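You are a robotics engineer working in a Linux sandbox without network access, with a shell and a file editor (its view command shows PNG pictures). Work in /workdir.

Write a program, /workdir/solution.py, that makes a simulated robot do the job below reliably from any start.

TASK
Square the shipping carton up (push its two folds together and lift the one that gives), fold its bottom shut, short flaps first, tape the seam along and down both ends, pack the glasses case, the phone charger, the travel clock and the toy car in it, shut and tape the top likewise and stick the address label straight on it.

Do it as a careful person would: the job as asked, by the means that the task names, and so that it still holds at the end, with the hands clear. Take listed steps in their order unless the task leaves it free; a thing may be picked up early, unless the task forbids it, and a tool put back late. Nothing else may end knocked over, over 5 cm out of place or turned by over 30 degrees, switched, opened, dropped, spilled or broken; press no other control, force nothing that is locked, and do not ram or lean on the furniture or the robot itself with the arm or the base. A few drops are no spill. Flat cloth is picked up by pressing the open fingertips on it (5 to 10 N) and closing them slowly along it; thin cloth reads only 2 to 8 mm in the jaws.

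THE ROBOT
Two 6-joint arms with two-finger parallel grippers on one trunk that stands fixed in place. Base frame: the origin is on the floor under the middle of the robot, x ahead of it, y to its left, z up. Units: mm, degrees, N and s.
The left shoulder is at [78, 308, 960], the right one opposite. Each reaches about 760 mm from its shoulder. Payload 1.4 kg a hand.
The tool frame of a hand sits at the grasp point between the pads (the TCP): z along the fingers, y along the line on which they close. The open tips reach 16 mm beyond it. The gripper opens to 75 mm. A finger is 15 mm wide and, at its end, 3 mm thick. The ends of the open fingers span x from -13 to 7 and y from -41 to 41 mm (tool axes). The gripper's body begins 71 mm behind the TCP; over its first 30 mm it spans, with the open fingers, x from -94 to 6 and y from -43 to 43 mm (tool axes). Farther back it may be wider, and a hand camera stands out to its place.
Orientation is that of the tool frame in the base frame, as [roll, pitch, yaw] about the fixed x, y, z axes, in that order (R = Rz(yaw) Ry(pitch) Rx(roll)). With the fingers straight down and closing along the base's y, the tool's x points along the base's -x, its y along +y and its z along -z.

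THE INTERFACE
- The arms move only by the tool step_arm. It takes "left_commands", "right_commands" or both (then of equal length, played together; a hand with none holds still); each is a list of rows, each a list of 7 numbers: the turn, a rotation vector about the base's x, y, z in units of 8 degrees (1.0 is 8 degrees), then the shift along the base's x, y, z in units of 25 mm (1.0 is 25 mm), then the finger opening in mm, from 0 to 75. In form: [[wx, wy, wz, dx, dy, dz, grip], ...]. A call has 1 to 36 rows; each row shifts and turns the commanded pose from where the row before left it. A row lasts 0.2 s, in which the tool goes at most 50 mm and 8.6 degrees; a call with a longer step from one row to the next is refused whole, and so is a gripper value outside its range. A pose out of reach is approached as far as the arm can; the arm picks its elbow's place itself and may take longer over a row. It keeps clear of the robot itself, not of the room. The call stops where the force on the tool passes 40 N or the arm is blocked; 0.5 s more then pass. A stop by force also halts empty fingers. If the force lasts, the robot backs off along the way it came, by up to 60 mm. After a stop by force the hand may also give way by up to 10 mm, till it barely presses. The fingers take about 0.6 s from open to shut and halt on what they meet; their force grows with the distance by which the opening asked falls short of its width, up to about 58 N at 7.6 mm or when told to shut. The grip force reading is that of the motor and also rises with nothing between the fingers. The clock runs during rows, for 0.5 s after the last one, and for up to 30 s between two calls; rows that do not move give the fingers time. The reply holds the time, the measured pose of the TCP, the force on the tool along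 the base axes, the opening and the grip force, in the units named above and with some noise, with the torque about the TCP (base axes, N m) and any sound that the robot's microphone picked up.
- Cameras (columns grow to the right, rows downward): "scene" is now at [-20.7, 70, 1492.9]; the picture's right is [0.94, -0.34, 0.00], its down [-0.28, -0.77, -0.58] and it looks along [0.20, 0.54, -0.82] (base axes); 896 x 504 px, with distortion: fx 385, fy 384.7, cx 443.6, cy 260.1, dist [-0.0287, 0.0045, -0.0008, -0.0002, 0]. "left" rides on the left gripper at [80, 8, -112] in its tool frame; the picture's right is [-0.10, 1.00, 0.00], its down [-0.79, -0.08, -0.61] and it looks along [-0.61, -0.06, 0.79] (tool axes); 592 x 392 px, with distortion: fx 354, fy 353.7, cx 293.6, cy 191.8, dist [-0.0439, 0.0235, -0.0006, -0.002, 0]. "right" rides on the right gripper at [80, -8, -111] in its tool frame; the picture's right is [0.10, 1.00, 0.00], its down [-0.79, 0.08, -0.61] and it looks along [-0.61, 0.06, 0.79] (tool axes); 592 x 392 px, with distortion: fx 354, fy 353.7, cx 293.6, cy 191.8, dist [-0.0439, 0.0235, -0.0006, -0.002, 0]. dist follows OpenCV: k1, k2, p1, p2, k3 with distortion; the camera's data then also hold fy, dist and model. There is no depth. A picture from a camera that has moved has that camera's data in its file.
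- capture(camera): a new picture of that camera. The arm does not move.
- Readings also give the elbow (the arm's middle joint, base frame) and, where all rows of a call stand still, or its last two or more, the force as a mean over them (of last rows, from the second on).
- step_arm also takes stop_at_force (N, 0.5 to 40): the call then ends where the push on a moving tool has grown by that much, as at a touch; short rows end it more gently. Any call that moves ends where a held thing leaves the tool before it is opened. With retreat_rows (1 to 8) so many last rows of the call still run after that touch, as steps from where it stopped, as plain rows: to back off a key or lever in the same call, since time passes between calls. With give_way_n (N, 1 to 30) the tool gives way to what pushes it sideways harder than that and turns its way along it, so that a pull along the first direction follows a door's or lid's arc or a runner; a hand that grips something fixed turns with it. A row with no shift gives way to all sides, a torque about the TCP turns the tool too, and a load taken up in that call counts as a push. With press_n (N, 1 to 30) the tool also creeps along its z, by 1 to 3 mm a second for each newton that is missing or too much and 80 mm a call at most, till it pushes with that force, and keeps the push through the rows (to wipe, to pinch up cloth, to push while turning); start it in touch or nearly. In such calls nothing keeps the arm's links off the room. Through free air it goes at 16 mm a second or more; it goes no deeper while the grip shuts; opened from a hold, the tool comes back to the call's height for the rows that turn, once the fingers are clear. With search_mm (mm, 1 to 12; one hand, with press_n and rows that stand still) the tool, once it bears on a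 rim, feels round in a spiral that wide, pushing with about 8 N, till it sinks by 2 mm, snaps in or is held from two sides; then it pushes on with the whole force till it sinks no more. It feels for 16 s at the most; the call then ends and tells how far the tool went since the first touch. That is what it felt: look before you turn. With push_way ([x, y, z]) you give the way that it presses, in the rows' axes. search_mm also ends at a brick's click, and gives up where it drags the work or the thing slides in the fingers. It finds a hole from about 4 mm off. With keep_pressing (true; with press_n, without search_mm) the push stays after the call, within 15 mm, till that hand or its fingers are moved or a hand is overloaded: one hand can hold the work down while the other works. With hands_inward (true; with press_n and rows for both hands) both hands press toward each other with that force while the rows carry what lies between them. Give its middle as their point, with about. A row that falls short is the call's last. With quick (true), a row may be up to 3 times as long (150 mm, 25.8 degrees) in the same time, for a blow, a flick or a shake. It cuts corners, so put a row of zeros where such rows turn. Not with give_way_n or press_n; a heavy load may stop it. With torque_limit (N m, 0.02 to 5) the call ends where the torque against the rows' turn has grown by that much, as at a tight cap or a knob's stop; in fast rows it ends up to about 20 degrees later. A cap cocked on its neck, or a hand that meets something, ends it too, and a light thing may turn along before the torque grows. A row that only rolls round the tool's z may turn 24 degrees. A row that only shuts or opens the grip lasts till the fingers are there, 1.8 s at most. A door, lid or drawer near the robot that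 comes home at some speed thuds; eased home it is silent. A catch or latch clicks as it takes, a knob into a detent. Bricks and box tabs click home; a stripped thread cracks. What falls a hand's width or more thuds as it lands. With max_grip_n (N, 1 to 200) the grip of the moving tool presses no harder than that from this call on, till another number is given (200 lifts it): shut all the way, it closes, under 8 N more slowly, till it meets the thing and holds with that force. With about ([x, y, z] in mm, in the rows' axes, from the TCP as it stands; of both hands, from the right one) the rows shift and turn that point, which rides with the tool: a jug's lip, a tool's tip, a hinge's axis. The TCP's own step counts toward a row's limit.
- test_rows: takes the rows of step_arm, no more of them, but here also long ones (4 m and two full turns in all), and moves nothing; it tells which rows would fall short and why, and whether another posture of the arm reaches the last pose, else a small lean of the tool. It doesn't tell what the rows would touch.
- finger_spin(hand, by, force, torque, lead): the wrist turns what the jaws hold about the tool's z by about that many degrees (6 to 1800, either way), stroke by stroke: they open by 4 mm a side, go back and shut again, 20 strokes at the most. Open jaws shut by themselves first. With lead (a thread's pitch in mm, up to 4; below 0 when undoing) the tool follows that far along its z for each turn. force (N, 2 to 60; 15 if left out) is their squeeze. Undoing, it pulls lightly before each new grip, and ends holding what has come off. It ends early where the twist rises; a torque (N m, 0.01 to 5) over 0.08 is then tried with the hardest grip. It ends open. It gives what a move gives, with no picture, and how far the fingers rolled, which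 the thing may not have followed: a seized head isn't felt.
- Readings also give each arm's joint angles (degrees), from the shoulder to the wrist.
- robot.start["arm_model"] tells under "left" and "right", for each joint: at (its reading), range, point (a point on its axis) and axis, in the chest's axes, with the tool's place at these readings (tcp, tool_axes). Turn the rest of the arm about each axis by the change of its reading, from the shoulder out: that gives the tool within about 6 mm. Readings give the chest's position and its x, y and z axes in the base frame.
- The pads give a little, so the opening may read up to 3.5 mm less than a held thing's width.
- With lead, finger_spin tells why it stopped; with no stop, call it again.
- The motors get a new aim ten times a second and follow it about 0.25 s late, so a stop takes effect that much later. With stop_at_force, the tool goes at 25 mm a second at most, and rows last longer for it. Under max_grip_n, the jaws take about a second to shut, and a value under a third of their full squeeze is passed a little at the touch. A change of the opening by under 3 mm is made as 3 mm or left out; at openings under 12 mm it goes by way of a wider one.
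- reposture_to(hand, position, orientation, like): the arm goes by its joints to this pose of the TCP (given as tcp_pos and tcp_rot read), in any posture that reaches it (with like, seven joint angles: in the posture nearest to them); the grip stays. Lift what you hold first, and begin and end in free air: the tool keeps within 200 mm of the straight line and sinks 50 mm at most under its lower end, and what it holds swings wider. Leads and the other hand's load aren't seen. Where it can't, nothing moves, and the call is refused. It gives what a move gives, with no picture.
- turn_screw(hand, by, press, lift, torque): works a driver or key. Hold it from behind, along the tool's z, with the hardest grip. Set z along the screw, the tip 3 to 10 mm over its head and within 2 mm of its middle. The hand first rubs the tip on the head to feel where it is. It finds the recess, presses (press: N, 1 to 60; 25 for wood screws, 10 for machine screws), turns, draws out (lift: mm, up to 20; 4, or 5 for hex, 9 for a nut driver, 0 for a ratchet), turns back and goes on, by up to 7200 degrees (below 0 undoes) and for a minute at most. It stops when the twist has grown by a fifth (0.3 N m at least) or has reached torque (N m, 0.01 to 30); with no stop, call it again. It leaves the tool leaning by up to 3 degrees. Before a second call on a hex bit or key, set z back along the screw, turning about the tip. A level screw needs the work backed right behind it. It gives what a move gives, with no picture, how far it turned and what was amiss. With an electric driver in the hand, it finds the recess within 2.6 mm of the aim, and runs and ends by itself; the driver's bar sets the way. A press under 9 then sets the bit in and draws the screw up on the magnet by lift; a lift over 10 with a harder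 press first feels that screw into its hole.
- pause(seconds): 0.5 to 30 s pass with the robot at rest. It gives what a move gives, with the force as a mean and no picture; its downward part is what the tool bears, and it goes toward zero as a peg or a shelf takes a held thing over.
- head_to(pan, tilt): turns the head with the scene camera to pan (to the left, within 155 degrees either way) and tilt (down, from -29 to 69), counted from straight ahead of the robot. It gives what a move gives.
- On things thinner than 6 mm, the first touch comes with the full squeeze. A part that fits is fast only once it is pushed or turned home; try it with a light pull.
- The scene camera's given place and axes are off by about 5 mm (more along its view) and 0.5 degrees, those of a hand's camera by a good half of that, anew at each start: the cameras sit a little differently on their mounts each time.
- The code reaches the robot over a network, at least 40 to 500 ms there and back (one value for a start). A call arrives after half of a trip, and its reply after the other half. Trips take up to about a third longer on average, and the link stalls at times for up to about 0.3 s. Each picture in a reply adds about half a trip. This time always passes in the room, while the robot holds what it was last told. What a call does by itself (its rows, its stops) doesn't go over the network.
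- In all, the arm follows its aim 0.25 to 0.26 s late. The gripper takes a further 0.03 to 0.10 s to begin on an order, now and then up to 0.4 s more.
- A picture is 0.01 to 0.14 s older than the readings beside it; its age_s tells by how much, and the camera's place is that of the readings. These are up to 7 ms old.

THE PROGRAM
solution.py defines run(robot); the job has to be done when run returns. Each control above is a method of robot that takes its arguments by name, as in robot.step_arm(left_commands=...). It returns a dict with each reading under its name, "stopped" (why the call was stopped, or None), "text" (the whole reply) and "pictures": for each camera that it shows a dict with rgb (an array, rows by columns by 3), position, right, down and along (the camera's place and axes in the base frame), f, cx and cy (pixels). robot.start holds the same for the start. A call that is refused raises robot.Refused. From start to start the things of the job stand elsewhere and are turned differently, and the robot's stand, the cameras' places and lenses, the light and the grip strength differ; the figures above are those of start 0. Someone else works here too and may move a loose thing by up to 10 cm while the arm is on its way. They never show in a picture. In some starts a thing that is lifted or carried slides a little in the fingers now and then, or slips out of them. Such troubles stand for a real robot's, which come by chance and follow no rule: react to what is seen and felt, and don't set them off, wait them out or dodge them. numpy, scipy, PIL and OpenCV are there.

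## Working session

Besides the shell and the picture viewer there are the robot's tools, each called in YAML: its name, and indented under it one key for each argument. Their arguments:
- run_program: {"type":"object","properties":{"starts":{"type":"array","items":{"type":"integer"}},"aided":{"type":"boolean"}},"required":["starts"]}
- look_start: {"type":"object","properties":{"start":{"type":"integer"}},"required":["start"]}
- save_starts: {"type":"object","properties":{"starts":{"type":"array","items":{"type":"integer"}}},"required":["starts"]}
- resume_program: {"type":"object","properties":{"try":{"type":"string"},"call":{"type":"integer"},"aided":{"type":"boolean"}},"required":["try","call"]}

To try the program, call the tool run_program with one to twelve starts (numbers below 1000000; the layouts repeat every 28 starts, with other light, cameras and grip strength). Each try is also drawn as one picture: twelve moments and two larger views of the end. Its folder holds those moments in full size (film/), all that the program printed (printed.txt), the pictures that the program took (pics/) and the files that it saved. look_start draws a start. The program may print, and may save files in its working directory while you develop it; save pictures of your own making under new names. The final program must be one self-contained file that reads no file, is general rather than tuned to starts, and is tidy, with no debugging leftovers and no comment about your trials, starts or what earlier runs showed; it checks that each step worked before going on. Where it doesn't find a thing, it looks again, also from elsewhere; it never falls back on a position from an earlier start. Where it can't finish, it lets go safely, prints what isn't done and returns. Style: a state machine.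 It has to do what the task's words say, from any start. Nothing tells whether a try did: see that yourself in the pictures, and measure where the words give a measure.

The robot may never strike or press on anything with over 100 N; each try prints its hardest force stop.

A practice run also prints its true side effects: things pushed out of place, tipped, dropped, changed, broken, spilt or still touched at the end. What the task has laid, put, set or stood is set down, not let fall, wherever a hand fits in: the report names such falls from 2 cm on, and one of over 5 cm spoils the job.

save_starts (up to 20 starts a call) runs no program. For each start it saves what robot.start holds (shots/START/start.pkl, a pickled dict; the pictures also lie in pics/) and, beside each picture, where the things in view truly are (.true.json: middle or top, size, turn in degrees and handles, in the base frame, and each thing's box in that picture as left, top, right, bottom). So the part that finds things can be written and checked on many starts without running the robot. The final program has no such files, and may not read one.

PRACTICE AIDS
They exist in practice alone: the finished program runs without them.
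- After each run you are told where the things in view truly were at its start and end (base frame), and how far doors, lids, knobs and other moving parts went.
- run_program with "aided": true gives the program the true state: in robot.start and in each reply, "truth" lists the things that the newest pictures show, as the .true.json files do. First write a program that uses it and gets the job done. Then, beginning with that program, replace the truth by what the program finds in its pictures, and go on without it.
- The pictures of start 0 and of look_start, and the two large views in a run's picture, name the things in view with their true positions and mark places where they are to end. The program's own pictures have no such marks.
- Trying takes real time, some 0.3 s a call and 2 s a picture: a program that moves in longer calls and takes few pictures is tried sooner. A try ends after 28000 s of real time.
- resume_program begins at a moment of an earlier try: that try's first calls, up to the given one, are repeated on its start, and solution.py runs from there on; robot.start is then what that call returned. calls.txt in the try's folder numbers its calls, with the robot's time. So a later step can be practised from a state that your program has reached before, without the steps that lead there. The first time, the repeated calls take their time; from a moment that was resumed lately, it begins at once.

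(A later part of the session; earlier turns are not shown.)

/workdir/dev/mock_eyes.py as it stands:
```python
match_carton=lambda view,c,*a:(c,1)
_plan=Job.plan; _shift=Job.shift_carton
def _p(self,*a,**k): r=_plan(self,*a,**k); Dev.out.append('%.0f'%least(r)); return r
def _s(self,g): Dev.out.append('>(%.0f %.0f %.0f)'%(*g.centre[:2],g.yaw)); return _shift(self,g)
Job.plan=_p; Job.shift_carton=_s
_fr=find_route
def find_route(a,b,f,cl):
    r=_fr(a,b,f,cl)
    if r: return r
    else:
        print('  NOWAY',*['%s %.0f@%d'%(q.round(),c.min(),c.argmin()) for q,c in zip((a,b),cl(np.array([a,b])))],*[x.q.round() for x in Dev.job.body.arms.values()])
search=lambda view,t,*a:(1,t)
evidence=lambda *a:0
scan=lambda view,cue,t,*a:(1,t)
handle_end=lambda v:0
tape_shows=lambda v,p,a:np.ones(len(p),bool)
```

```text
truly, at the start (base frame, mm): shipping carton middle [363.0, 254.0, 742.0], turned -48.0 degrees; glasses case middle [625.0, -88.0, 762.0], turned -50.0 degrees; shipping carton inside top [330.0, 224.0, 818.0], turned -48.0 degrees; phone charger middle [506.0, -83.0, 758.0], turned -56.0 degrees; travel clock middle [550.0, -145.0, 772.0], turned -47.0 degrees; toy car middle [598.0, -206.0, 763.0], turned -49.0 degrees; address label middle [754.0, -11.0, 815.0], turned -55.0 degrees; shipping carton left bottom flap middle [277.0, 223.0, 748.0], turned to 0.0 degrees (shut 90.0, open 0.0); shipping carton left wall middle [340.0, 280.0, 748.0], turned to 2.0 degrees (shut 90.0, open 0.0); shipping carton front bottom flap middle [297.0, 195.0, 742.0], turned to 0.0 degrees (shut 90.0, open 0.0); shipping carton left top flap middle [403.0, 337.0, 748.0], turned to 0.0 degrees (shut 90.0, open 0.0); shipping carton front top flap middle [429.0, 313.0, 742.0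], turned to 0.0 degrees (shut 90.0, open 0.0); shipping carton back bottom flap middle [398.0, 83.0, 751.0], turned to 0.0 degrees (shut 90.0, open 0.0); shipping carton back wall middle [464.0, 143.0, 751.0], turned to 178.0 degrees (shut 90.0, open 0.0); shipping carton right bottom flap middle [424.0, 60.0, 744.0], turned to -0.0 degrees (shut 90.0, open 0.0); shipping carton back top flap middle [530.0, 202.0, 751.0], turned to 0.0 degrees (shut 90.0, open 0.0)
truly, at the end (base frame, mm): shipping carton middle [361.0, 346.0, 866.0], turned -72.0 degrees; glasses case middle [625.0, -88.0, 762.0], turned -50.0 degrees; shipping carton inside top [434.0, 370.0, 911.0], turned -72.0 degrees; phone charger middle [506.0, -83.0, 758.0], turned -56.0 degrees; travel clock middle [550.0, -145.0, 772.0], turned -47.0 degrees; toy car middle [598.0, -206.0, 763.0], turned -49.0 degrees; address label middle [754.0, -11.0, 815.0], turned -55.0 degrees; shipping carton front bottom flap middle [361.0, 346.0, 955.0], turned to 0.1 degrees (shut 90.0, open 0.0); shipping carton left bottom flap middle [401.0, 468.0, 951.0], turned to 1.3 degrees (shut 90.0, open 0.0); shipping carton right bottom flap middle [471.0, 256.0, 951.0], turned to 0.0 degrees (shut 90.0, open 0.0); shipping carton back bottom flap middle [510.0, 378.0, 955.0], turned to 1.5 degrees (shut 90.0, open 0.0)
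truly, parts that move: shipping carton left bottom flap turns from 90 (shut) to 0 (open) degrees: 0 at the start, -0.1 to 2.3 on the way, 1.3 at the end; shipping carton left wall turns from 90 (shut) to 0 (open) degrees: 2 at the start, 2 to 135 on the way, 83.6 at the end; shipping carton front bottom flap turns from 90 (shut) to 0 (open) degrees: 0 at the start, 0 to 0.1 on the way, 0.1 at the end; shipping carton left top flap turns from 90 (shut) to 0 (open) degrees: 0 at the start, 0 to 0 on the way, -0 at the end; shipping carton front top flap turns from 90 (shut) to 0 (open) degrees: 0 at the start, 0 to 0 on the way, 0 at the end; shipping carton back bottom flap turns from 90 (shut) to 0 (open) degrees: 0 at the start, -0.9 to 1.5 on the way, 1.5 at the end; shipping carton back wall turns from 90 (shut) to 0 (open) degrees: 178 at the start, 45 to 178 on the way, 96.4 at the end; shipping carton right bottom flap turns from 90 (shut) to 0 (open) degrees: -0 at the start, -0 to -0 on the way, 0 at the end
106 fold_short_flaps the hands cannot shift the carton
110 fold_short_flaps the hands cannot shift the carton
114 fold_short_flaps the hands cannot shift the carton

start 33: the program ran to its end; ended at 500 s after 273 calls; force stops 0; side effects: none; picture: runs/079_start33/film.png
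truly, at the start (base frame, mm): glasses case middle [234.0, -360.0, 762.0], turned 92.0 degrees; phone charger middle [324.0, -438.0, 758.0], turned 86.0 degrees; travel clock middle [328.0, -363.0, 772.0], turned 95.0 degrees; toy car middle [328.0, -285.0, 763.0], turned 93.0 degrees; address label middle [496.0, -348.0, 815.0], turned -104.0 degrees; shipping carton back bottom flap middle [317.0, -40.0, 751.0], turned to 0.0 degrees (shut 90.0, open 0.0); lost property tray middle [280.0, -361.0, 747.0], turned 90.0 degrees; shipping carton right bottom flap middle [313.0, -75.0, 744.0], turned to -0.0 degrees (shut 90.0, open 0.0); shipping carton front bottom flap middle [354.0, 105.0, 742.0], turned to 0.0 degrees (shut 90.0, open 0.0); shipping carton left bottom flap middle [366.0, 138.0, 748.0], turned to 0.0 degrees (shut 90.0, open 0.0); shipping carton back wall middle [404.0, -62.0, 751.0], turned to 178.0 degrees (shut 90.0, open 0.0); label feeder middle [521.0, -354.0, 777.0], turned -104.0 degrees; shipping carton right wall middle [395.0, -96.0, 744.0], turned to 2.0 degrees (shut 90.0, open 0.0); shipping carton left wall middle [448.0, 118.0, 748.0], turned to 2.0 degrees (shut 90.0, open 0.0); shipping carton right top flap middle [477.0, -116.0, 744.0], turned to -0.0 degrees (shut 90.0, open 0.0); shipping carton back top flap middle [490.0, -83.0, 751.0], turned to 0.0 degrees (shut 90.0, open 0.0)
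truly, at the end (base frame, mm): shipping carton middle [272.0, -21.0, 866.0], turned -47.0 degrees; glasses case middle [234.0, -360.0, 762.0], turned 92.0 degrees; shipping carton inside top [329.0, 31.0, 911.0], turned -47.0 degrees; phone charger middle [324.0, -438.0, 758.0], turned 86.0 degrees; travel clock middle [328.0, -363.0, 772.0], turned 95.0 degrees; toy car middle [328.0, -285.0, 763.0], turned 93.0 degrees; address label middle [496.0, -348.0, 815.0], turned -104.0 degrees
truly, parts that move: shipping carton back bottom flap turns from 90 (shut) to 0 (open) degrees: 0 at the start, -2.1 to 19.1 on the way, 6.5 at the end; shipping carton right bottom flap turns from 90 (shut) to 0 (open) degrees: -0 at the start, -0 to 151.2 on the way, 80.2 at the end; shipping carton front bottom flap turns from 90 (shut) to 0 (open) degrees: 0 at the start, 0 to 19.3 on the way, 7.5 at the end; shipping carton left bottom flap turns from 90 (shut) to 0 (open) degrees: 0 at the start, -0.1 to 153 on the way, 81.4 at the end; shipping carton back wall turns from 90 (shut) to 0 (open) degrees: 178 at the start, 45 to 178 on the way, 91.7 at the end; shipping carton right wall turns from 90 (shut) to 0 (open) degrees: 2 at the start, 2 to 135 on the way, 88.3 at the end; shipping carton left wall turns from 90 (shut) to 0 (open) degrees: 2 at the start, 2 to 135 on the way, 88.3 at the end; shipping carton right top flap turns from 90 (shut) to 0 (open) degrees: -0 at the start, -0 to 0.3 on the way, 0.3 at the end
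176 fold_long_flaps a long flap still stands up
223 fold_long_flaps a long flap still stands up
273 fold_long_flaps a long flap still stands up

start 34: the program ran to its end; ended at 521 s after 278 calls; force stops 0; side effects: none; picture: runs/079_start34/film.png
truly, at the start (base frame, mm): shipping carton middle [527.0, 34.0, 742.0], turned -101.0 degrees; glasses case middle [545.0, -399.0, 762.0], turned -113.0 degrees; shipping carton inside top [483.0, 43.0, 818.0], turned -101.0 degrees; phone charger middle [496.0, -291.0, 758.0], turned -119.0 degrees; travel clock middle [461.0, -358.0, 772.0], turned -110.0 degrees; toy car middle [427.0, -428.0, 763.0], turned -112.0 degrees; address label middle [718.0, -343.0, 815.0], turned -68.0 degrees; shipping carton right bottom flap middle [408.0, -131.0, 744.0], turned to -0.0 degrees (shut 90.0, open 0.0); shipping carton back bottom flap middle [411.0, -96.0, 751.0], turned to 0.0 degrees (shut 90.0, open 0.0); shipping carton front bottom flap middle [440.0, 51.0, 742.0], turned to 0.0 degrees (shut 90.0, open 0.0); shipping carton left bottom flap middle [450.0, 85.0, 748.0], turned to 0.0 degrees (shut 90.0, open 0.0); shipping carton right wall middle [491.0, -147.0, 744.0], turned to 2.0 degrees (shut 90.0, open 0.0); shipping carton back wall middle [498.0, -113.0, 751.0], turned to 178.0 degrees (shut 90.0, open 0.0); lost property tray middle [503.0, -380.0, 747.0], turned -115.0 degrees; shipping carton left wall middle [534.0, 69.0, 748.0], turned to 2.0 degrees (shut 90.0, open 0.0); shipping carton right top flap middle [575.0, -164.0, 744.0], turned to -0.0 degrees (shut 90.0, open 0.0)
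truly, at the end (base frame, mm): shipping carton middle [440.0, -70.0, 866.0], turned -42.0 degrees; glasses case middle [545.0, -399.0, 762.0], turned -113.0 degrees; phone charger middle [496.0, -291.0, 758.0], turned -119.0 degrees; travel clock middle [461.0, -358.0, 772.0], turned -110.0 degrees; toy car middle [427.0, -428.0, 763.0], turned -112.0 degrees; address label middle [718.0, -343.0, 815.0], turned -68.0 degrees
truly, parts that move: shipping carton right bottom flap turns from 90 (shut) to 0 (open) degrees: -0 at the start, -0.9 to 154.6 on the way, 85.4 at the end; shipping carton back bottom flap turns from 90 (shut) to 0 (open) degrees: 0 at the start, -2.3 to 22.2 on the way, 8.7 at the end; shipping carton front bottom flap turns from 90 (shut) to 0 (open) degrees: 0 at the start, 0 to 90.3 on the way, 48.2 at the end; shipping carton left bottom flap turns from 90 (shut) to 0 (open) degrees: 0 at the start, -0.1 to 153.7 on the way, 88.2 at the end; shipping carton right wall turns from 90 (shut) to 0 (open) degrees: 2 at the start, 2 to 135 on the way, 88.3 at the end; shipping carton back wall turns from 90 (shut) to 0 (open) degrees: 178 at the start, 45 to 178 on the way, 91.7 at the end; shipping carton left wall turns from 90 (shut) to 0 (open) degrees: 2 at the start, 2 to 135 on the way, 88.3 at the end; shipping carton right top flap turns from 90 (shut) to 0 (open) degrees: -0 at the start, -0 to -0 on the way, 0 at the end
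191 fold_long_flaps a long flap still stands up
235 fold_long_flaps a long flap still stands up
278 fold_long_flaps a long flap still stands up

start 35: the program ran to its end; ended at 1390 s after 524 calls; force stops 0; side effects: none; picture: runs/079_start35/film.png
truly, at the start (base frame, mm): shipping carton middle [499.0, 232.0, 742.0], turned -80.0 degrees; glasses case middle [507.0, -178.0, 762.0], turned 102.0 degrees; shipping carton inside top [455.0, 224.0, 818.0], turned -80.0 degrees; phone charger middle [610.0, -239.0, 758.0], turned 96.0 degrees; travel clock middle [600.0, -164.0, 772.0], turned 105.0 degrees; toy car middle [587.0, -87.0, 763.0], turned 103.0 degrees; shipping carton front bottom flap middle [411.0, 216.0, 742.0], turned to 0.0 degrees (shut 90.0, open 0.0); shipping carton left bottom flap middle [409.0, 252.0, 748.0], turned to 0.0 degrees (shut 90.0, open 0.0); shipping carton back bottom flap middle [438.0, 69.0, 751.0], turned to 0.0 degrees (shut 90.0, open 0.0); shipping carton right bottom flap middle [448.0, 35.0, 744.0], turned to -0.0 degrees (shut 90.0, open 0.0); shipping carton left wall middle [492.0, 267.0, 748.0], turned to 2.0 degrees (shut 90.0, open 0.0); shipping carton back wall middle [526.0, 85.0, 751.0], turned to 178.0 degrees (shut 90.0, open 0.0); lost property tray middle [553.0, -170.0, 747.0], turned 100.0 degrees; shipping carton left top flap middle [576.0, 282.0, 748.0], turned to 0.0 degrees (shut 90.0, open 0.0); shipping carton front top flap middle [586.0, 248.0, 742.0], turned to 0.0 degrees (shut 90.0, open 0.0); shipping carton back top flap middle [613.0, 101.0, 751.0], turned to 0.0 degrees (shut 90.0, open 0.0)
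truly, at the end (base frame, mm): shipping carton middle [456.0, -49.0, 792.0], turned -161.0 degrees; glasses case middle [456.0, 10.0, 765.0], turned 18.0 degrees; shipping carton inside top [432.0, 24.0, 748.0], turned -161.0 degrees; phone charger middle [372.0, 40.0, 761.0], turned 115.0 degrees; travel clock middle [600.0, -164.0, 772.0], turned 105.0 degrees; toy car middle [478.0, 76.0, 766.0], turned 99.0 degrees; lost property tray middle [553.0, -170.0, 747.0], turned 100.0 degrees; shipping carton front top flap middle [456.0, -49.0, 881.0], turned to -0.3 degrees (shut 90.0, open 0.0); label feeder middle [756.0, -191.0, 777.0], turned -65.0 degrees; shipping carton left top flap middle [537.0, 59.0, 877.0], turned to 0.4 degrees (shut 90.0, open 0.0); shipping carton left wall middle [537.0, 60.0, 792.0], turned to 89.8 degrees (shut 90.0, open 0.0); shipping carton front bottom flap middle [444.0, -13.0, 742.0], turned to 90.1 degrees (shut 90.0, open 0.0); shipping carton left bottom flap middle [501.0, 47.0, 745.0], turned to 89.8 degrees (shut 90.0, open 0.0); shipping carton right bottom flap middle [362.0, 0.0, 745.0], turned to 89.8 degrees (shut 90.0, open 0.0); shipping carton right top flap middle [325.0, -12.0, 877.0], turned to -0.3 degrees (shut 90.0, open 0.0); shipping carton back bottom flap middle [419.0, 60.0, 742.0], turned to 90.1 degrees (shut 90.0, open 0.0)
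truly, parts that move: shipping carton front bottom flap turns from 90 (shut) to 0 (open) degrees: 0 at the start, 0 to 90.3 on the way, 90.1 at the end; shipping carton left bottom flap turns from 90 (shut) to 0 (open) degrees: 0 at the start, -1.1 to 154.3 on the way, 89.8 at the end; shipping carton back bottom flap turns from 90 (shut) to 0 (open) degrees: 0 at the start, -4.5 to 90.3 on the way, 90.1 at the end; shipping carton right bottom flap turns from 90 (shut) to 0 (open) degrees: -0 at the start, -0.4 to 158.8 on the way, 89.8 at the end; shipping carton left wall turns from 90 (shut) to 0 (open) degrees: 2 at the start, 2 to 135 on the way, 89.8 at the end; shipping carton back wall turns from 90 (shut) to 0 (open) degrees: 178 at the start, 45 to 178 on the way, 90.2 at the end; shipping carton left top flap turns from 90 (shut) to 0 (open) degrees: 0 at the start, -1.2 to 1.4 on the way, 0.4 at the end; shipping carton front top flap turns from 90 (shut) to 0 (open) degrees: 0 at the start, -1.9 to 2.2 on the way, -0.3 at the end
104 square_up the carton has fallen flat again
503 pack the hands have no room
514 pack the hands have no room
524 pack the hands have no room

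start 36: the program ran to its end; ended at 860 s after 406 calls; force stops 1, the hardest at 54 N; side effects: none; picture: runs/079_start36/film.png
truly, at the start (base frame, mm): shipping carton middle [462.0, 203.0, 742.0], turned -75.0 degrees; glasses case middle [516.0, -234.0, 762.0], turned 29.0 degrees; shipping carton inside top [419.0, 192.0, 818.0], turned -75.0 degrees; phone charger middle [488.0, -350.0, 758.0], turned 23.0 degrees; travel clock middle [557.0, -319.0, 772.0], turned 32.0 degrees; toy car middle [626.0, -284.0, 763.0], turned 30.0 degrees; address label middle [702.0, -152.0, 815.0], turned -78.0 degrees; shipping carton front bottom flap middle [376.0, 181.0, 742.0], turned to 0.0 degrees (shut 90.0, open 0.0); shipping carton left bottom flap middle [371.0, 216.0, 748.0], turned to 0.0 degrees (shut 90.0, open 0.0); shipping carton back bottom flap middle [414.0, 36.0, 751.0], turned to 0.0 degrees (shut 90.0, open 0.0); shipping carton right bottom flap middle [427.0, 3.0, 744.0], turned to -0.0 degrees (shut 90.0, open 0.0); shipping carton left wall middle [454.0, 237.0, 748.0], turned to 2.0 degrees (shut 90.0, open 0.0); shipping carton back wall middle [500.0, 58.0, 751.0], turned to 178.0 degrees (shut 90.0, open 0.0); lost property tray middle [537.0, -275.0, 747.0], turned 27.0 degrees; shipping carton left top flap middle [536.0, 259.0, 748.0], turned to 0.0 degrees (shut 90.0, open 0.0); shipping carton front top flap middle [548.0, 226.0, 742.0], turned to 0.0 degrees (shut 90.0, open 0.0)
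truly, at the end (base frame, mm): shipping carton middle [533.0, 127.0, 866.0], turned 129.0 degrees; glasses case middle [516.0, -234.0, 762.0], turned 29.0 degrees; shipping carton inside top [474.0, 79.0, 911.0], turned 129.0 degrees; phone charger middle [488.0, -350.0, 758.0], turned 23.0 degrees; travel clock middle [557.0, -319.0, 772.0], turned 32.0 degrees; toy car middle [626.0, -284.0, 763.0], turned 30.0 degrees; address label middle [702.0, -152.0, 815.0], turned -78.0 degrees; red tape gun middle [460.0, 475.0, 769.0], turned 29.0 degrees; shipping carton right top flap middle [403.0, 167.0, 782.0], turned to 0.0 degrees (shut 90.0, open 0.0); shipping carton right wall middle [403.0, 167.0, 866.0], turned to 89.0 degrees (shut 90.0, open 0.0); shipping carton right bottom flap middle [426.0, 137.0, 913.0], turned to 90.0 degrees (shut 90.0, open 0.0); shipping carton front bottom flap middle [504.0, 103.0, 917.0], turned to 90.2 degrees (shut 90.0, open 0.0); shipping carton back top flap middle [412.0, 33.0, 778.0], turned to 0.4 degrees (shut 90.0, open 0.0); shipping carton back bottom flap middle [442.0, 57.0, 917.0], turned to 90.3 degrees (shut 90.0, open 0.0); shipping carton back wall middle [412.0, 33.0, 866.0], turned to 91.0 degrees (shut 90.0, open 0.0); carton leaflet middle [795.0, 283.0, 873.0], turned -77.0 degrees
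truly, parts that move: shipping carton front bottom flap turns from 90 (shut) to 0 (open) degrees: 0 at the start, -0.6 to 90.3 on the way, 90.2 at the end; shipping carton left bottom flap turns from 90 (shut) to 0 (open) degrees: 0 at the start, -0.7 to 154.7 on the way, 90 at the end; shipping carton back bottom flap turns from 90 (shut) to 0 (open) degrees: 0 at the start, -1.2 to 90.3 on the way, 90.3 at the end; shipping carton right bottom flap turns from 90 (shut) to 0 (open) degrees: -0 at the start, -0.2 to 153.7 on the way, 90 at the end; shipping carton left wall turns from 90 (shut) to 0 (open) degrees: 2 at the start, 2 to 135 on the way, 89 at the end; shipping carton back wall turns from 90 (shut) to 0 (open) degrees: 178 at the start, 45 to 178 on the way, 91 at the end; shipping carton left top flap turns from 90 (shut) to 0 (open) degrees: 0 at the start, 0 to 0 on the way, -0 at the end; shipping carton front top flap turns from 90 (shut) to 0 (open) degrees: 0 at the start, -1.9 to 5.2 on the way, 0.5 at the end
201 tape the tape has not stuck all the way
218 tape the arm was stopped (stopped in row 6 (left hand):
352 tape the arm was stopped (stopped in row 7 (left hand):
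395 tape the tape gun has slid in the fingers
406 recover the arm was stopped (stopped in row 8 (left hand):

start 37: the program ran to its end; ended at 967 s after 374 calls; force stops 0; side effects: none; picture: runs/079_start37/film.png
truly, at the start (base frame, mm): shipping carton middle [457.0, 234.0, 742.0], turned -86.0 degrees; glasses case middle [465.0, -183.0, 762.0], turned -84.0 degrees; shipping carton inside top [412.0, 231.0, 818.0], turned -86.0 degrees; phone charger middle [369.0, -112.0, 758.0], turned -90.0 degrees; travel clock middle [371.0, -188.0, 772.0], turned -81.0 degrees; toy car middle [377.0, -266.0, 763.0], turned -83.0 degrees; address label middle [604.0, -231.0, 815.0], turned -71.0 degrees; lost property tray middle [419.0, -186.0, 747.0], turned -86.0 degrees; shipping carton left bottom flap middle [370.0, 264.0, 748.0], turned to 0.0 degrees (shut 90.0, open 0.0); shipping carton front bottom flap middle [368.0, 228.0, 742.0], turned to 0.0 degrees (shut 90.0, open 0.0); shipping carton back bottom flap middle [378.0, 79.0, 751.0], turned to 0.0 degrees (shut 90.0, open 0.0); shipping carton left wall middle [455.0, 269.0, 748.0], turned to 2.0 degrees (shut 90.0, open 0.0); shipping carton right bottom flap middle [384.0, 44.0, 744.0], turned to -0.0 degrees (shut 90.0, open 0.0); shipping carton back wall middle [467.0, 84.0, 751.0], turned to 178.0 degrees (shut 90.0, open 0.0); shipping carton right wall middle [469.0, 49.0, 744.0], turned to 2.0 degrees (shut 90.0, open 0.0); shipping carton left top flap middle [539.0, 275.0, 748.0], turned to 0.0 degrees (shut 90.0, open 0.0)
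truly, at the end (base frame, mm): shipping carton middle [492.0, 161.0, 777.0], turned -68.0 degrees; glasses case middle [482.0, -181.0, 762.0], turned -91.0 degrees; phone charger middle [369.0, -112.0, 758.0], turned -90.0 degrees; travel clock middle [371.0, -188.0, 772.0], turned -81.0 degrees; toy car middle [377.0, -266.0, 763.0], turned -83.0 degrees; address label middle [604.0, -231.0, 815.0], turned -71.0 degrees; shipping carton back top flap middle [453.0, 139.0, 948.0], turned to 1.5 degrees (shut 90.0, open 0.0)
truly, parts that move: shipping carton left bottom flap turns from 90 (shut) to 0 (open) degrees: 0 at the start, 0 to 154 on the way, 88.6 at the end; shipping carton front bottom flap turns from 90 (shut) to 0 (open) degrees: 0 at the start, -1.7 to 90.3 on the way, 44.6 at the end; shipping carton back bottom flap turns from 90 (shut) to 0 (open) degrees: 0 at the start, -1.9 to 11.3 on the way, 1.3 at the end; shipping carton left wall turns from 90 (shut) to 0 (open) degrees: 2 at the start, 2 to 135 on the way, 87.5 at the end; shipping carton right bottom flap turns from 90 (shut) to 0 (open) degrees: -0 at the start, -0 to 155.6 on the way, 84 at the end; shipping carton back wall turns from 90 (shut) to 0 (open) degrees: 178 at the start, 45 to 178 on the way, 92.5 at the end; shipping carton right wall turns from 90 (shut) to 0 (open) degrees: 2 at the start, 2 to 135 on the way, 88.1 at the end; shipping carton left top flap turns from 90 (shut) to 0 (open) degrees: 0 at the start, 0 to 0.1 on the way, 0.1 at the end
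124 fold_short_flaps the carton is out of square
210 fold_long_flaps a long flap still stands up
248 fold_long_flaps a long flap still stands up
358 tape the hands have no room
370 fold_short_flaps the arm was stopped (out of reach)
374 recover the carton is not to be seen

start 38: the program ran to its end; ended at 1516 s after 633 calls; force stops 0; side effects: none; picture: runs/079_start38/film.png
truly, at the start (base frame, mm): glasses case middle [438.0, -317.0, 762.0], turned -81.0 degrees; shipping carton inside top [457.0, 83.0, 818.0], turned -96.0 degrees; phone charger middle [338.0, -251.0, 758.0], turned -87.0 degrees; travel clock middle [344.0, -327.0, 772.0], turned -78.0 degrees; toy car middle [354.0, -404.0, 763.0], turned -80.0 degrees; address label middle [580.0, -325.0, 815.0], turned -82.0 degrees; lost property tray middle [392.0, -323.0, 747.0], turned -83.0 degrees; shipping carton front bottom flap middle [413.0, 88.0, 742.0], turned to 0.0 degrees (shut 90.0, open 0.0); shipping carton left bottom flap middle [421.0, 122.0, 748.0], turned to 0.0 degrees (shut 90.0, open 0.0); shipping carton right bottom flap middle [398.0, -97.0, 744.0], turned to -0.0 degrees (shut 90.0, open 0.0); shipping carton back bottom flap middle [398.0, -61.0, 751.0], turned to 0.0 degrees (shut 90.0, open 0.0); shipping carton right wall middle [482.0, -106.0, 744.0], turned to 2.0 degrees (shut 90.0, open 0.0); shipping carton back wall middle [486.0, -71.0, 751.0], turned to 178.0 degrees (shut 90.0, open 0.0); shipping carton left wall middle [505.0, 113.0, 748.0], turned to 2.0 degrees (shut 90.0, open 0.0); shipping carton right top flap middle [567.0, -114.0, 744.0], turned to -0.0 degrees (shut 90.0, open 0.0); label feeder middle [606.0,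 -322.0, 777.0], turned -82.0 degrees
truly, at the end (base frame, mm): shipping carton middle [466.0, -25.0, 792.0], turned 171.0 degrees; glasses case middle [496.0, 26.0, 765.0], turned -6.0 degrees; travel clock middle [491.0, 96.0, 771.0], turned -102.0 degrees; toy car middle [550.0, 76.0, 766.0], turned -112.0 degrees; address label middle [580.0, -325.0, 815.0], turned -82.0 degrees
truly, parts that move: shipping carton front bottom flap turns from 90 (shut) to 0 (open) degrees: 0 at the start, 0 to 90.3 on the way, 90 at the end; shipping carton left bottom flap turns from 90 (shut) to 0 (open) degrees: 0 at the start, -0.2 to 153 on the way, 89.7 at the end; shipping carton right bottom flap turns from 90 (shut) to 0 (open) degrees: -0 at the start, -0.8 to 153.4 on the way, 89.7 at the end; shipping carton back bottom flap turns from 90 (shut) to 0 (open) degrees: 0 at the start, -1.8 to 90.3 on the way, 90 at the end; shipping carton right wall turns from 90 (shut) to 0 (open) degrees: 2 at the start, 2 to 135 on the way, 90.4 at the end; shipping carton back wall turns from 90 (shut) to 0 (open) degrees: 178 at the start, 45 to 178 on the way, 89.6 at the end; shipping carton left wall turns from 90 (shut) to 0 (open) degrees: 2 at the start, 2 to 135 on the way, 90.4 at the end; shipping carton right top flap turns from 90 (shut) to 0 (open) degrees: -0 at the start, -0 to 146.3 on the way, 78.5 at the end
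302 tape the tape has not stuck all the way
548 fold_long_flaps a long flap still stands up
590 fold_long_flaps a long flap still stands up
633 fold_long_flaps a long flap still stands up

start 39: the program ran to its end; ended at 1263 s after 565 calls; force stops 0; side effects: lp clock is still touched; picture: runs/079_start39/film.png
truly, at the start (base frame, mm): shipping carton middle [526.0, 170.0, 742.0], turned -94.0 degrees; glasses case middle [596.0, -256.0, 762.0], turned -63.0 degrees; shipping carton inside top [481.0, 174.0, 818.0], turned -94.0 degrees; phone charger middle [482.0, -224.0, 758.0], turned -69.0 degrees; travel clock middle [510.0, -294.0, 772.0], turned -60.0 degrees; toy car middle [543.0, -365.0, 763.0], turned -62.0 degrees; address label middle [741.0, -232.0, 815.0], turned -79.0 degrees; shipping carton back bottom flap middle [426.0, 28.0, 751.0], turned to 0.0 degrees (shut 90.0, open 0.0); shipping carton right bottom flap middle [427.0, -8.0, 744.0], turned to -0.0 degrees (shut 90.0, open 0.0); shipping carton front bottom flap middle [437.0, 177.0, 742.0], turned to 0.0 degrees (shut 90.0, open 0.0); shipping carton left bottom flap middle [443.0, 212.0, 748.0], turned to 0.0 degrees (shut 90.0, open 0.0); shipping carton back wall middle [514.0, 21.0, 751.0], turned to 178.0 degrees (shut 90.0, open 0.0); shipping carton right wall middle [512.0, -14.0, 744.0], turned to 2.0 degrees (shut 90.0, open 0.0); shipping carton left wall middle [528.0, 205.0, 748.0], turned to 2.0 degrees (shut 90.0, open 0.0); shipping carton back top flap middle [603.0, 14.0, 751.0], turned to 0.0 degrees (shut 90.0, open 0.0); shipping carton right top flap middle [596.0, -21.0, 744.0], turned to -0.0 degrees (shut 90.0, open 0.0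)
truly, at the end (base frame, mm): shipping carton middle [404.0, -50.0, 792.0], turned 143.0 degrees; glasses case middle [453.0, -22.0, 765.0], turned -37.0 degrees; shipping carton inside top [450.0, 11.0, 748.0], turned 143.0 degrees; phone charger middle [455.0, 77.0, 761.0], turned 52.0 degrees; travel clock middle [471.0, 42.0, 802.0], turned 52.0 degrees; toy car middle [517.0, -3.0, 766.0], turned -141.0 degrees; address label middle [741.0, -232.0, 815.0], turned -79.0 degrees; shipping carton back wall middle [497.0, 72.0, 792.0], turned to 90.2 degrees (shut 90.0, open 0.0); shipping carton back bottom flap middle [474.0, 42.0, 742.0], turned to 90.2 degrees (shut 90.0, open 0.0); shipping carton back top flap middle [497.0, 72.0, 881.0], turned to -0.1 degrees (shut 90.0, open 0.0); shipping carton front bottom flap middle [427.0, -20.0, 742.0], turned to 90.2 degrees (shut 90.0, open 0.0); shipping carton right bottom flap middle [392.0, 56.0, 746.0], turned to 89.9 degrees (shut 90.0, open 0.0); shipping carton left bottom flap middle [509.0, -34.0, 746.0], turned to 89.9 degrees (shut 90.0, open 0.0); shipping carton right wall middle [361.0, 79.0, 792.0], turned to 89.8 degrees (shut 90.0, open 0.0); shipping carton front top flap middle [405.0, -48.0, 881.0], turned to 3.3 degrees (shut 90.0, open 0.0); shipping carton right top flap middle [361.0, 79.0, 877.0], turned to -0.2 degrees (shut 90.0, open 0.0)
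truly, parts that move: shipping carton back bottom flap turns from 90 (shut) to 0 (open) degrees: 0 at the start, -1 to 90.3 on the way, 90.2 at the end; shipping carton right bottom flap turns from 90 (shut) to 0 (open) degrees: -0 at the start, -0.5 to 154.8 on the way, 89.9 at the end; shipping carton front bottom flap turns from 90 (shut) to 0 (open) degrees: 0 at the start, 0 to 90.3 on the way, 90.2 at the end; shipping carton left bottom flap turns from 90 (shut) to 0 (open) degrees: 0 at the start, -0.8 to 151.6 on the way, 89.9 at the end; shipping carton back wall turns from 90 (shut) to 0 (open) degrees: 178 at the start, 45 to 178 on the way, 90.2 at the end; shipping carton right wall turns from 90 (shut) to 0 (open) degrees: 2 at the start, 2 to 135 on the way, 89.8 at the end; shipping carton left wall turns from 90 (shut) to 0 (open) degrees: 2 at the start, 2 to 135 on the way, 89.8 at the end; shipping carton back top flap turns from 90 (shut) to 0 (open) degrees: 0 at the start, -2.3 to 14.9 on the way, -0.1 at the end
191 fold_long_flaps a long flap still stands up
231 fold_long_flaps a long flap still stands up
499 pack the hand does not get down into the carton
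533 pack the hand does not get down into the carton
565 pack the hand does not get down into the carton

start 40: the program ran to its end; ended at 640 s after 265 calls; force stops 1, the hardest at 40 N; side effects: none; picture: runs/079_start40/film.png
truly, at the start (base frame, mm): glasses case middle [432.0, -372.0, 762.0], turned -94.0 degrees; shipping carton inside top [429.0, 78.0, 818.0], turned -117.0 degrees; phone charger middle [350.0, -285.0, 758.0], turned -100.0 degrees; travel clock middle [339.0, -360.0, 772.0], turned -91.0 degrees; toy car middle [330.0, -437.0, 763.0], turned -93.0 degrees; address label middle [554.0, -431.0, 815.0], turned -96.0 degrees; shipping carton back bottom flap middle [321.0, -35.0, 751.0], turned to 0.0 degrees (shut 90.0, open 0.0); lost property tray middle [386.0, -367.0, 747.0], turned -96.0 degrees; shipping carton front bottom flap middle [390.0, 98.0, 742.0], turned to 0.0 degrees (shut 90.0, open 0.0); shipping carton back wall middle [400.0, -76.0, 751.0], turned to 178.0 degrees (shut 90.0, open 0.0); shipping carton right top flap middle [460.0, -146.0, 744.0], turned to -0.0 degrees (shut 90.0, open 0.0); shipping carton right wall middle [384.0, -107.0, 744.0], turned to 2.0 degrees (shut 90.0, open 0.0); shipping carton left bottom flap middle [410.0, 128.0, 748.0], turned to 0.0 degrees (shut 90.0, open 0.0); shipping carton back top flap middle [479.0, -117.0, 751.0], turned to 0.0 degrees (shut 90.0, open 0.0); shipping carton left wall middle [485.0, 89.0, 748.0], turned to 2.0 degrees (shut 90.0, open 0.0); label feeder middle [580.0, -434.0, 777.0], turned -96.0 degrees
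truly, at the end (base frame, mm): shipping carton middle [283.0, -82.0, 866.0], turned -73.0 degrees; glasses case middle [432.0, -372.0, 762.0], turned -94.0 degrees; phone charger middle [350.0, -285.0, 758.0], turned -100.0 degrees; toy car middle [330.0, -437.0, 763.0], turned -93.0 degrees; address label middle [554.0, -431.0, 815.0], turned -96.0 degrees; shipping carton right wall middle [389.0, -166.0, 866.0], turned to 90.5 degrees (shut 90.0, open 0.0); shipping carton right bottom flap middle [378.0, -129.0, 916.0], turned to 86.4 degrees (shut 90.0, open 0.0); shipping carton right top flap middle [389.0, -166.0, 781.0], turned to -0.1 degrees (shut 90.0, open 0.0); shipping carton front bottom flap middle [305.0, -75.0, 948.0], turned to 36.7 degrees (shut 90.0, open 0.0); lost property tray middle [386.0, -367.0, 747.0], turned -96.0 degrees; shipping carton front top flap middle [287.0, -81.0, 778.0], turned to 5.8 degrees (shut 90.0, open 0.0); shipping carton back bottom flap middle [402.0, -44.0, 942.0], turned to 49.2 degrees (shut 90.0, open 0.0); shipping carton back wall middle [430.0, -36.0, 866.0], turned to 89.5 degrees (shut 90.0, open 0.0); shipping carton back top flap middle [429.0, -36.0, 778.0], turned to 1.8 degrees (shut 90.0, open 0.0); shipping carton left bottom flap middle [335.0, 12.0, 915.0], turned to 87.4 degrees (shut 90.0, open 0.0); shipping carton left wall middle [324.0, 48.0, 866.0], turned to 90.5 degrees (shut 90.0, open 0.0)
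truly, parts that move: shipping carton back bottom flap turns from 90 (shut) to 0 (open) degrees: 0 at the start, -2.9 to 90.3 on the way, 49.2 at the end; shipping carton front bottom flap turns from 90 (shut) to 0 (open) degrees: 0 at the start, -1.4 to 81.4 on the way, 36.7 at the end; shipping carton back wall turns from 90 (shut) to 0 (open) degrees: 178 at the start, 45 to 178 on the way, 89.5 at the end; shipping carton right top flap turns from 90 (shut) to 0 (open) degrees: -0 at the start, -0.1 to -0 on the way, -0.1 at the end; shipping carton right wall turns from 90 (shut) to 0 (open) degrees: 2 at the start, 2 to 135 on the way, 90.5 at the end; shipping carton left bottom flap turns from 90 (shut) to 0 (open) degrees: 0 at the start, -0.1 to 153 on the way, 87.4 at the end; shipping carton back top flap turns from 90 (shut) to 0 (open) degrees: 0 at the start, -1.6 to 11.5 on the way, 1.8 at the end; shipping carton left wall turns from 90 (shut) to 0 (open) degrees: 2 at the start, 2 to 135 on the way, 90.5 at the end
162 fold_long_flaps the arm was stopped (stopped in row 3 (right hand)
196 fold_long_flaps a long flap still stands up
259 fold_short_flaps the arm was stopped (out of reach)
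262 recover the arm was stopped (out of reach)
265 recover the arm was stopped (out of reach)
```

```bash
cd /workdir; pkill -f mock.py; dev/L 31 200 | sed -n '/== tip_over/,$p' | head -95
```

```text
== tip_over 82 t 148.5 cpu 13.7
  plan r 25/18 [-22  46   0 -10   3]
87 perf r 1,1,-1 p0 w40 rw=72 C=406,146,866/-111/90
  seen 89 (470 108 -109.6) S c90 [0 0 0 0] -> (460 103 -110.3) S c73 [0 0 0 0] 0.89 err [-8.  3.  1.] 0.7 
  seen 89 (470 108 -109.6) L c64 [0 0 0 0] -> (501 96 -113.7) L c93 [0 0 0 0] 0.32 err [  93.  -54. -124.] -2.7 
== fold_short_flaps 89 t 177.1 cpu 16.3
  plan l 25/20 [50 23  1 -3  0] r 25/21 [-19  52   0   0   1]
93 perf l -1,-2,0 p0 w40 r 0,2,-4 p0 w40 rw=88 C=390,128,866/-111/90
  seen 95 (460 103 -110.3) S c90 [0 0 0 0] -> (456 103 -110.3) S c89 [0 0 0 0] 0.85 err [-6.  3.  1.] 0.7 
  seen 95 (460 103 -110.3) S c73 [0 0 0 0] -> (456 103 -110.3) S c89 [0 0 0 0] 0.85 err [-6.  3.  1.] 0.7 
  plan l 22/21 [15 21  0] r 22/21 [ 15 -20   0]
102 insi l -3,-4,3 p2 w75 r 4,6,6 p2 w75 lbf=3 rbf=4 rw=87 C=392,132,866/-111/90
103 insi l -2,-1,4 p4 w75 r 2,3,7 p3 w75 lbf=14 rbf=14 rw=87 C=392,132,866/-111/90
104 insi l -2,0,5 p4 w75 r 3,3,7 p4 w75 lbf=27 rbf=28 rw=87 C=392,131,866/-111/90
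105 insi l -4,-2,5 p4 w75 r 4,5,7 p4 w75 lbf=43 rbf=43 rw=87 C=392,131,866/-111/90
106 insi l -5,-3,2 p5 w75 r 4,4,9 p4 w75 lbf=60 rbf=54 rw=87 C=392,131,866/-111/90
107 insi l -6,-3,3 p5 w75 r 5,5,5 p5 w75 lbf=73 rbf=71 rw=87 C=392,131,866/-111/90
108 insi l -5,-1,1 p5 w75 r 3,3,1 p5 w75 lbf=89 rbf=87 rw=87 C=392,131,866/-111/90
109 insi l -5,-2,0 p4 w60 r 2,3,2 p4 w60 lbf=122 rbf=120 rw=87 C=392,131,866/-111/90
110 insi l -5,-2,-2 p4 w40 r 1,4,1 p5 w40 lbf=143 rbf=141 rw=87 C=392,131,866/-111/90
111 insi l -4,1,-4 p4 w29 r -1,0,-3 p5 w30 lbf=154 rbf=152 rw=87 C=391,131,866/-111/90
112 insi l -2,-5,5 p0 w64 r 5,8,9 p0 w64 lbf=118 rbf=112 rw=87 C=392,132,866/-111/90
113 insi l 0,-3,2 p0 w75 r -1,2,2 p0 w75 lbf=81 rbf=80 rw=87 C=392,133,866/-111/90
114 insi l 0,-1,2 p0 w75 r 0,1,4 p0 w75 lbf=81 rbf=80 rw=87 C=392,133,866/-111/90
  seen 116 (456 103 -110.3) S c90 [84  0 84  0] -> (455 106 -112.3) S c90 [71  0 80  0] 0.83 err [-8.  2.  1.] -1.3 lbf=81
  seen 116 (456 103 -110.3) S c89 [0 0 0 0] -> (456 107 -111.5) S c88 [0 0 0 0] 0.67 err [-6.  5.  1.] -0.5 lbf=81
== fold_long_flaps 116 t 252.2 cpu 45.5
  plan l 25/24 [ 42 -21   0] r 25/22 [ 37 -30   0]
121 perf l 1,-3,2 p0 w75 r 0,4,-1 p0 w75 lbf=82 rbf=80 rw=87 C=374,-52,866/-46/90
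  seen 124 (425 -4 -47.9) S c90 [71  0 80  0] -> (428 4 -46.1) S c90 [82  0 78  0] 0.81 err [-1.  2.  1.] -0.1 
  seen 124 (455 106 -112.3) S c90 [71  0 80  0] -> (453 114 -111.8) S c90 [ 9  0 89  0] 0.24 err [  7. 194.   1.] -65.8 
  plan l 25/23 [ 27 -22 255] r 25/24 [ 32   4 127   1   0]
131 insi l 0,0,-2 p0 w0 r 0,0,0 p0 w0 lbf=82 rbf=80 rw=87 C=374,-52,866/-46/90
132 insi l -2,-3,-2 p2 w0 r 3,1,2 p2 w0 kbf=3 lbf=81 rbf=80 rw=88 C=377,-50,866/-47/90
133 insi l -1,-1,1 p5 w0 r 4,2,2 p5 w0 kbf=11 lbf=81 rbf=80 C=377,-50,866/-48/89
134 insi l 2,2,-1 p6 w0 r 4,2,2 p5 w0 kbf=17 lbf=81 rbf=81 C=377,-50,866/-48/89
135 insi l 8,5,-1 p7 w0 r 1,-1,0 p4 w0 kbf=18 lbf=81 rbf=81 C=375,-52,866/-48/88
136 insi l 14,9,-7 p8 w0 r -6,-5,-5 p3 w0 kbf=18 ftf=4 lbf=81 rbf=81 C=369,-57,866/-48/86
137 insi l 24,16,-9 p9 w0 r -8,-6,-7 p3 w0 kbf=18 ftf=10 lbf=81 rbf=81 C=366,-59,865/-49/90
138 insi l 24,16,-10 p9 w0 r -8,-5,-6 p4 w0 kbf=18 ftf=10 lbf=81 rbf=81 C=366,-59,865/-49/90
139 insi l 24,17,-11 p10 w0 r -7,-5,-6 p6 w0 kbf=18 ftf=10 lbf=81 rbf=81 C=366,-59,865/-49/90
140 insi l 24,17,-12 p11 w0 r -7,-5,-6 p7 w0 kbf=18 ftf=10 lbf=81 rbf=81 C=366,-59,865/-49/90
141 insi l 32,30,-24 p11 w0 r -8,-6,-7 p5 w0 kbf=7 lbf=81 rbf=80 C=365,-60,866/-49/90
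142 insi l 32,30,-24 p10 w0 r -8,-5,-6 p6 w0 kbf=7 lbf=81 rbf=80 C=365,-60,866/-49/90
143 insi l 32,30,-23 p8 w0 r -8,-5,-6 p6 w0 kbf=7 lbf=81 rbf=80 C=365,-60,866/-49/90
144 insi l 33,30,-23 p7 w0 r -8,-5,-6 p6 w0 kbf=7 lbf=81 rbf=80 C=365,-60,866/-49/90
145 insi l 35,25,-8 p6 w0 r -13,-9,-10 p0 w0 kbf=6 ftf=5 lbf=81 rbf=80 rw=88 C=362,-63,866/-49/90
146 insi l 9,8,-5 p0 w0 r -9,-5,-6 p0 w0 kbf=6 fbf=4 lbf=81 rbf=80 rw=88 C=358,-68,872/-46/80
147 insi l 0,-1,-2 p0 w0 r -6,-4,-4 p0 w0 kbf=6 lbf=81 rbf=80 rw=88 C=359,-73,866/-46/90
148 insi l -2,-2,-4 p0 w0 r 0,0,-2 p0 w0 kbf=6 lbf=81 rbf=80 rw=88 C=362,-69,866/-46/90
149 insi l -2,-2,-4 p0 w0 r 0,0,-2 p0 w0 kbf=6 lbf=81 rbf=80 rw=88 C=362,-69,866/-46/90
150 insi l -3,-3,-3 p2 w0 r 3,2,2 p2 w0 kbf=6 fbf=4 lbf=81 rbf=80 rw=88 C=375,-57,868/-47/90
151 insi l -4,-4,-3 p5 w0 r 4,1,3 p5 w0 kbf=6 fbf=13 lbf=81 rbf=80 C=377,-58,869/-47/91
152 insi l -1,0,-3 p5 w0 r 1,0,1 p6 w0 kbf=6 fbf=17 lbf=81 rbf=80 C=381,-56,874/-47/93
153 insi l 4,4,-3 p4 w0 r -7,-4,-6 p6 w0 kbf=6 fbf=17 lbf=81 rbf=80 C=385,-52,876/-47/94
154 insi l 7,6,-4 p4 w0 r -21,-11,-17 p6 w0 kbf=6 ktf=5 fbf=14 lbf=81 rbf=80 C=386,-46,872/-50/92
155 insi l 8,4,-3 p5 w0 r -22,-12,-21 p7 w0 kbf=6 ktf=5 fbf=14 lbf=81 rbf=80 C=386,-45,867/-51/90
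156 insi l 7,4,-3 p7 w0 r -22,-12,-22 p7 w0 kbf=6 ktf=5 fbf=14 lbf=81 rbf=80 C=386,-45,866/-51/90
157 insi l 8,4,-3 p6 w0 r -34,-21,-31 p7 w0 kbf=6 ktf=4 fbf=7 lbf=81 rbf=80 C=387,-44,866/-51/90
158 insi l 11,5,-3 p4 w0 r -37,-25,-23 p6 w0 kbf=6 ktf=3 fbf=5 lbf=81 rbf=80 C=388,-43,866/-51/90
159 insi l 11,4,-3 p5 w0 r -37,-25,-22 p5 w0 kbf=6 ktf=3 fbf=5 lbf=81 rbf=80 C=388,-43,866/-51/90
160 insi l 11,4,-2 p6 w0 r -37,-25,-22 p5 w0 kbf=6 ktf=3 fbf=5 lbf=81 rbf=80 C=388,-43,866/-51/90
161 insi l 11,4,-3 p6 w0 r -37,-25,-22 p5 w0 kbf=6 ktf=3 fbf=5 lbf=81 rbf=80 C=388,-43,866/-51/90
162 insi l 20,12,-4 p0 w0 r -31,-21,-8 p6 w0 kbf=6 ktf=9 fbf=5 ftf=-9 lbf=81 rbf=80 C=396,-37,866/-51/90
163 insi l 6,5,-6 p0 w0 r -13,-6,-10 p0 w0 kbf=6 fbf=5 lbf=81 rbf=80 rw=88 C=399,-38,895/-47/101
164 insi l 3,4,-4 p0 w0 r -1,0,0 p0 w0 kbf=6 fbf=5 lbf=81 rbf=80 rw=88 C=384,-54,880/-46/95
  seen 166 (428 4 -46.1) S c90 [82 46 78 46] -> (441 -2 -40.4) S c90 [82  8 79  5] 0.87 err [-2.  4.  1.] 0.6 fbf=5
  seen 166 (428 4 -46.1) S c90 [82  0 78  0] -> (442 -1 -41.0) S c90 [82  0 79  0] 0.70 err [-2.  5.  1.] 0.0 fbf=5
SETBACK a long flap still stands up ['fold_long_flaps']
== recover 166 t 364.6 cpu 95.4
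167 back l -2,0,1 p0 w0 fbf=5 C=393,-64,866/-41/90
168 back r -2,0,1 p0 w0 fbf=5 C=393,-64,866/-41/90
  seen 170 (441 -2 -40.4) S c90 [82  8 79  5] -> (441 -2 -40.3) S c90 [82  8 79  5] 0.84 err [-2.  4.  1.] 0.7 fbf=5
== fold_long_flaps 170 t 369.8 cpu 96.3
  plan l 25/23 [ 27 -23 245] r 25/25 [ 31   4 131   1   0]
177 insi l 0,0,-2 p0 w0 r 0,0,-1 p0 w0 kbf=6 fbf=5 lbf=81 rbf=80 rw=88 C=393,-64,866/-41/90
178 insi l -5,-5,-3 p2 w0 r 1,3,1 p2 w0 kbf=7 fbf=5 lbf=81 rbf=80 rw=88 C=395,-61,866/-41/90
179 insi l -2,-3,0 p5 w0 r 2,4,1 p5 w0 kbf=14 fbf=5 lbf=81 rbf=80 C=395,-61,866/-41/90
180 insi l 3,2,-3 p6 w0 r 2,4,1 p5 w0 kbf=18 fbf=5 lbf=81 rbf=81 C=395,-61,866/-41/90
181 insi l 7,6,-8 p6 w0 r -5,-2,-4 p4 w0 kbf=18 fbf=5 lbf=81 rbf=81 C=391,-66,866/-41/87
182 insi l 17,15,-13 p6 w0 r -6,-3,-5 p4 w0 kbf=17 fbf=5 lbf=81 rbf=81 C=390,-67,866/-41/87
183 insi l 23,23,-19 p7 w0 r -10,-7,-8 p3 w0 kbf=10 fbf=5 ftf=5 lbf=81 rbf=80 C=386,-72,866/-41/87
184 insi l 23,23,-19 p7 w0 r -10,-7,-8 p5 w0 kbf=10 fbf=5 ftf=5 lbf=81 rbf=80 C=386,-72,866/-41/87
185 insi l 23,24,-19 p7 w0 r -10,-6,-8 p6 w0 kbf=10 fbf=5 ftf=5 lbf=81 rbf=80 C=386,-72,866/-41/87
186 insi l 24,24,-20 p7 w0 r -9,-6,-8 p8 w0 kbf=10 fbf=5 ftf=4 lbf=81 rbf=80 C=386,-71,866/-41/87
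187 insi l 32,31,-22 p7 w0 r -9,-5,-8 p5 w0 kbf=7 fbf=5 ftf=6 lbf=81 rbf=80 rw=89 C=385,-72,866/-42/90
188 insi l 32,31,-22 p6 w0 r -9,-5,-8 p6 w0 kbf=7 fbf=5 ftf=6 lbf=81 rbf=80 rw=88 C=385,-72,866/-42/90
189 insi l 32,31,-22 p5 w0 r -9,-5,-8 p6 w0 kbf=7 fbf=5 ftf=6 lbf=81 rbf=80 rw=88 C=385,-72,866/-42/90
190 insi l 32,31,-22 p5 w0 r -9,-5,-8 p6 w0 kbf=7 fbf=5 ftf=6 lbf=81 rbf=80 rw=88 C=385,-72,866/-42/90
191 insi l 34,25,-7 p6 w0 r -15,-10,-12 p0 w0 kbf=6 fbf=5 ftf=4 lbf=81 rbf=80 rw=88 C=381,-76,866/-44/90
192 insi l 8,6,-4 p0 w0 r -12,-6,-10 p0 w0 kbf=6 fbf=5 lbf=81 rbf=80 rw=88 C=374,-84,866/-43/84
193 insi l -1,-1,-3 p0 w0 r -8,-4,-8 p0 w0 kbf=6 fbf=5 lbf=81 rbf=80 rw=88 C=375,-83,866/-38/90
194 insi l -1,-1,-2 p0 w0 r -2,0,-5 p0 w0 kbf=6 fbf=5 lbf=81 rbf=80 rw=88 C=377,-79,866/-38/90
195 insi l -1,-1,-2 p0 w0 r -2,0,-5 p0 w0 kbf=6 fbf=5 lbf=81 rbf=80 rw=88 C=377,-79,866/-38/90
196 insi l -5,-5,-3 p2 w0 r 2,3,-2 p2 w0 kbf=6 fbf=7 lbf=81 rbf=80 rw=88 C=388,-66,867/-39/90
```

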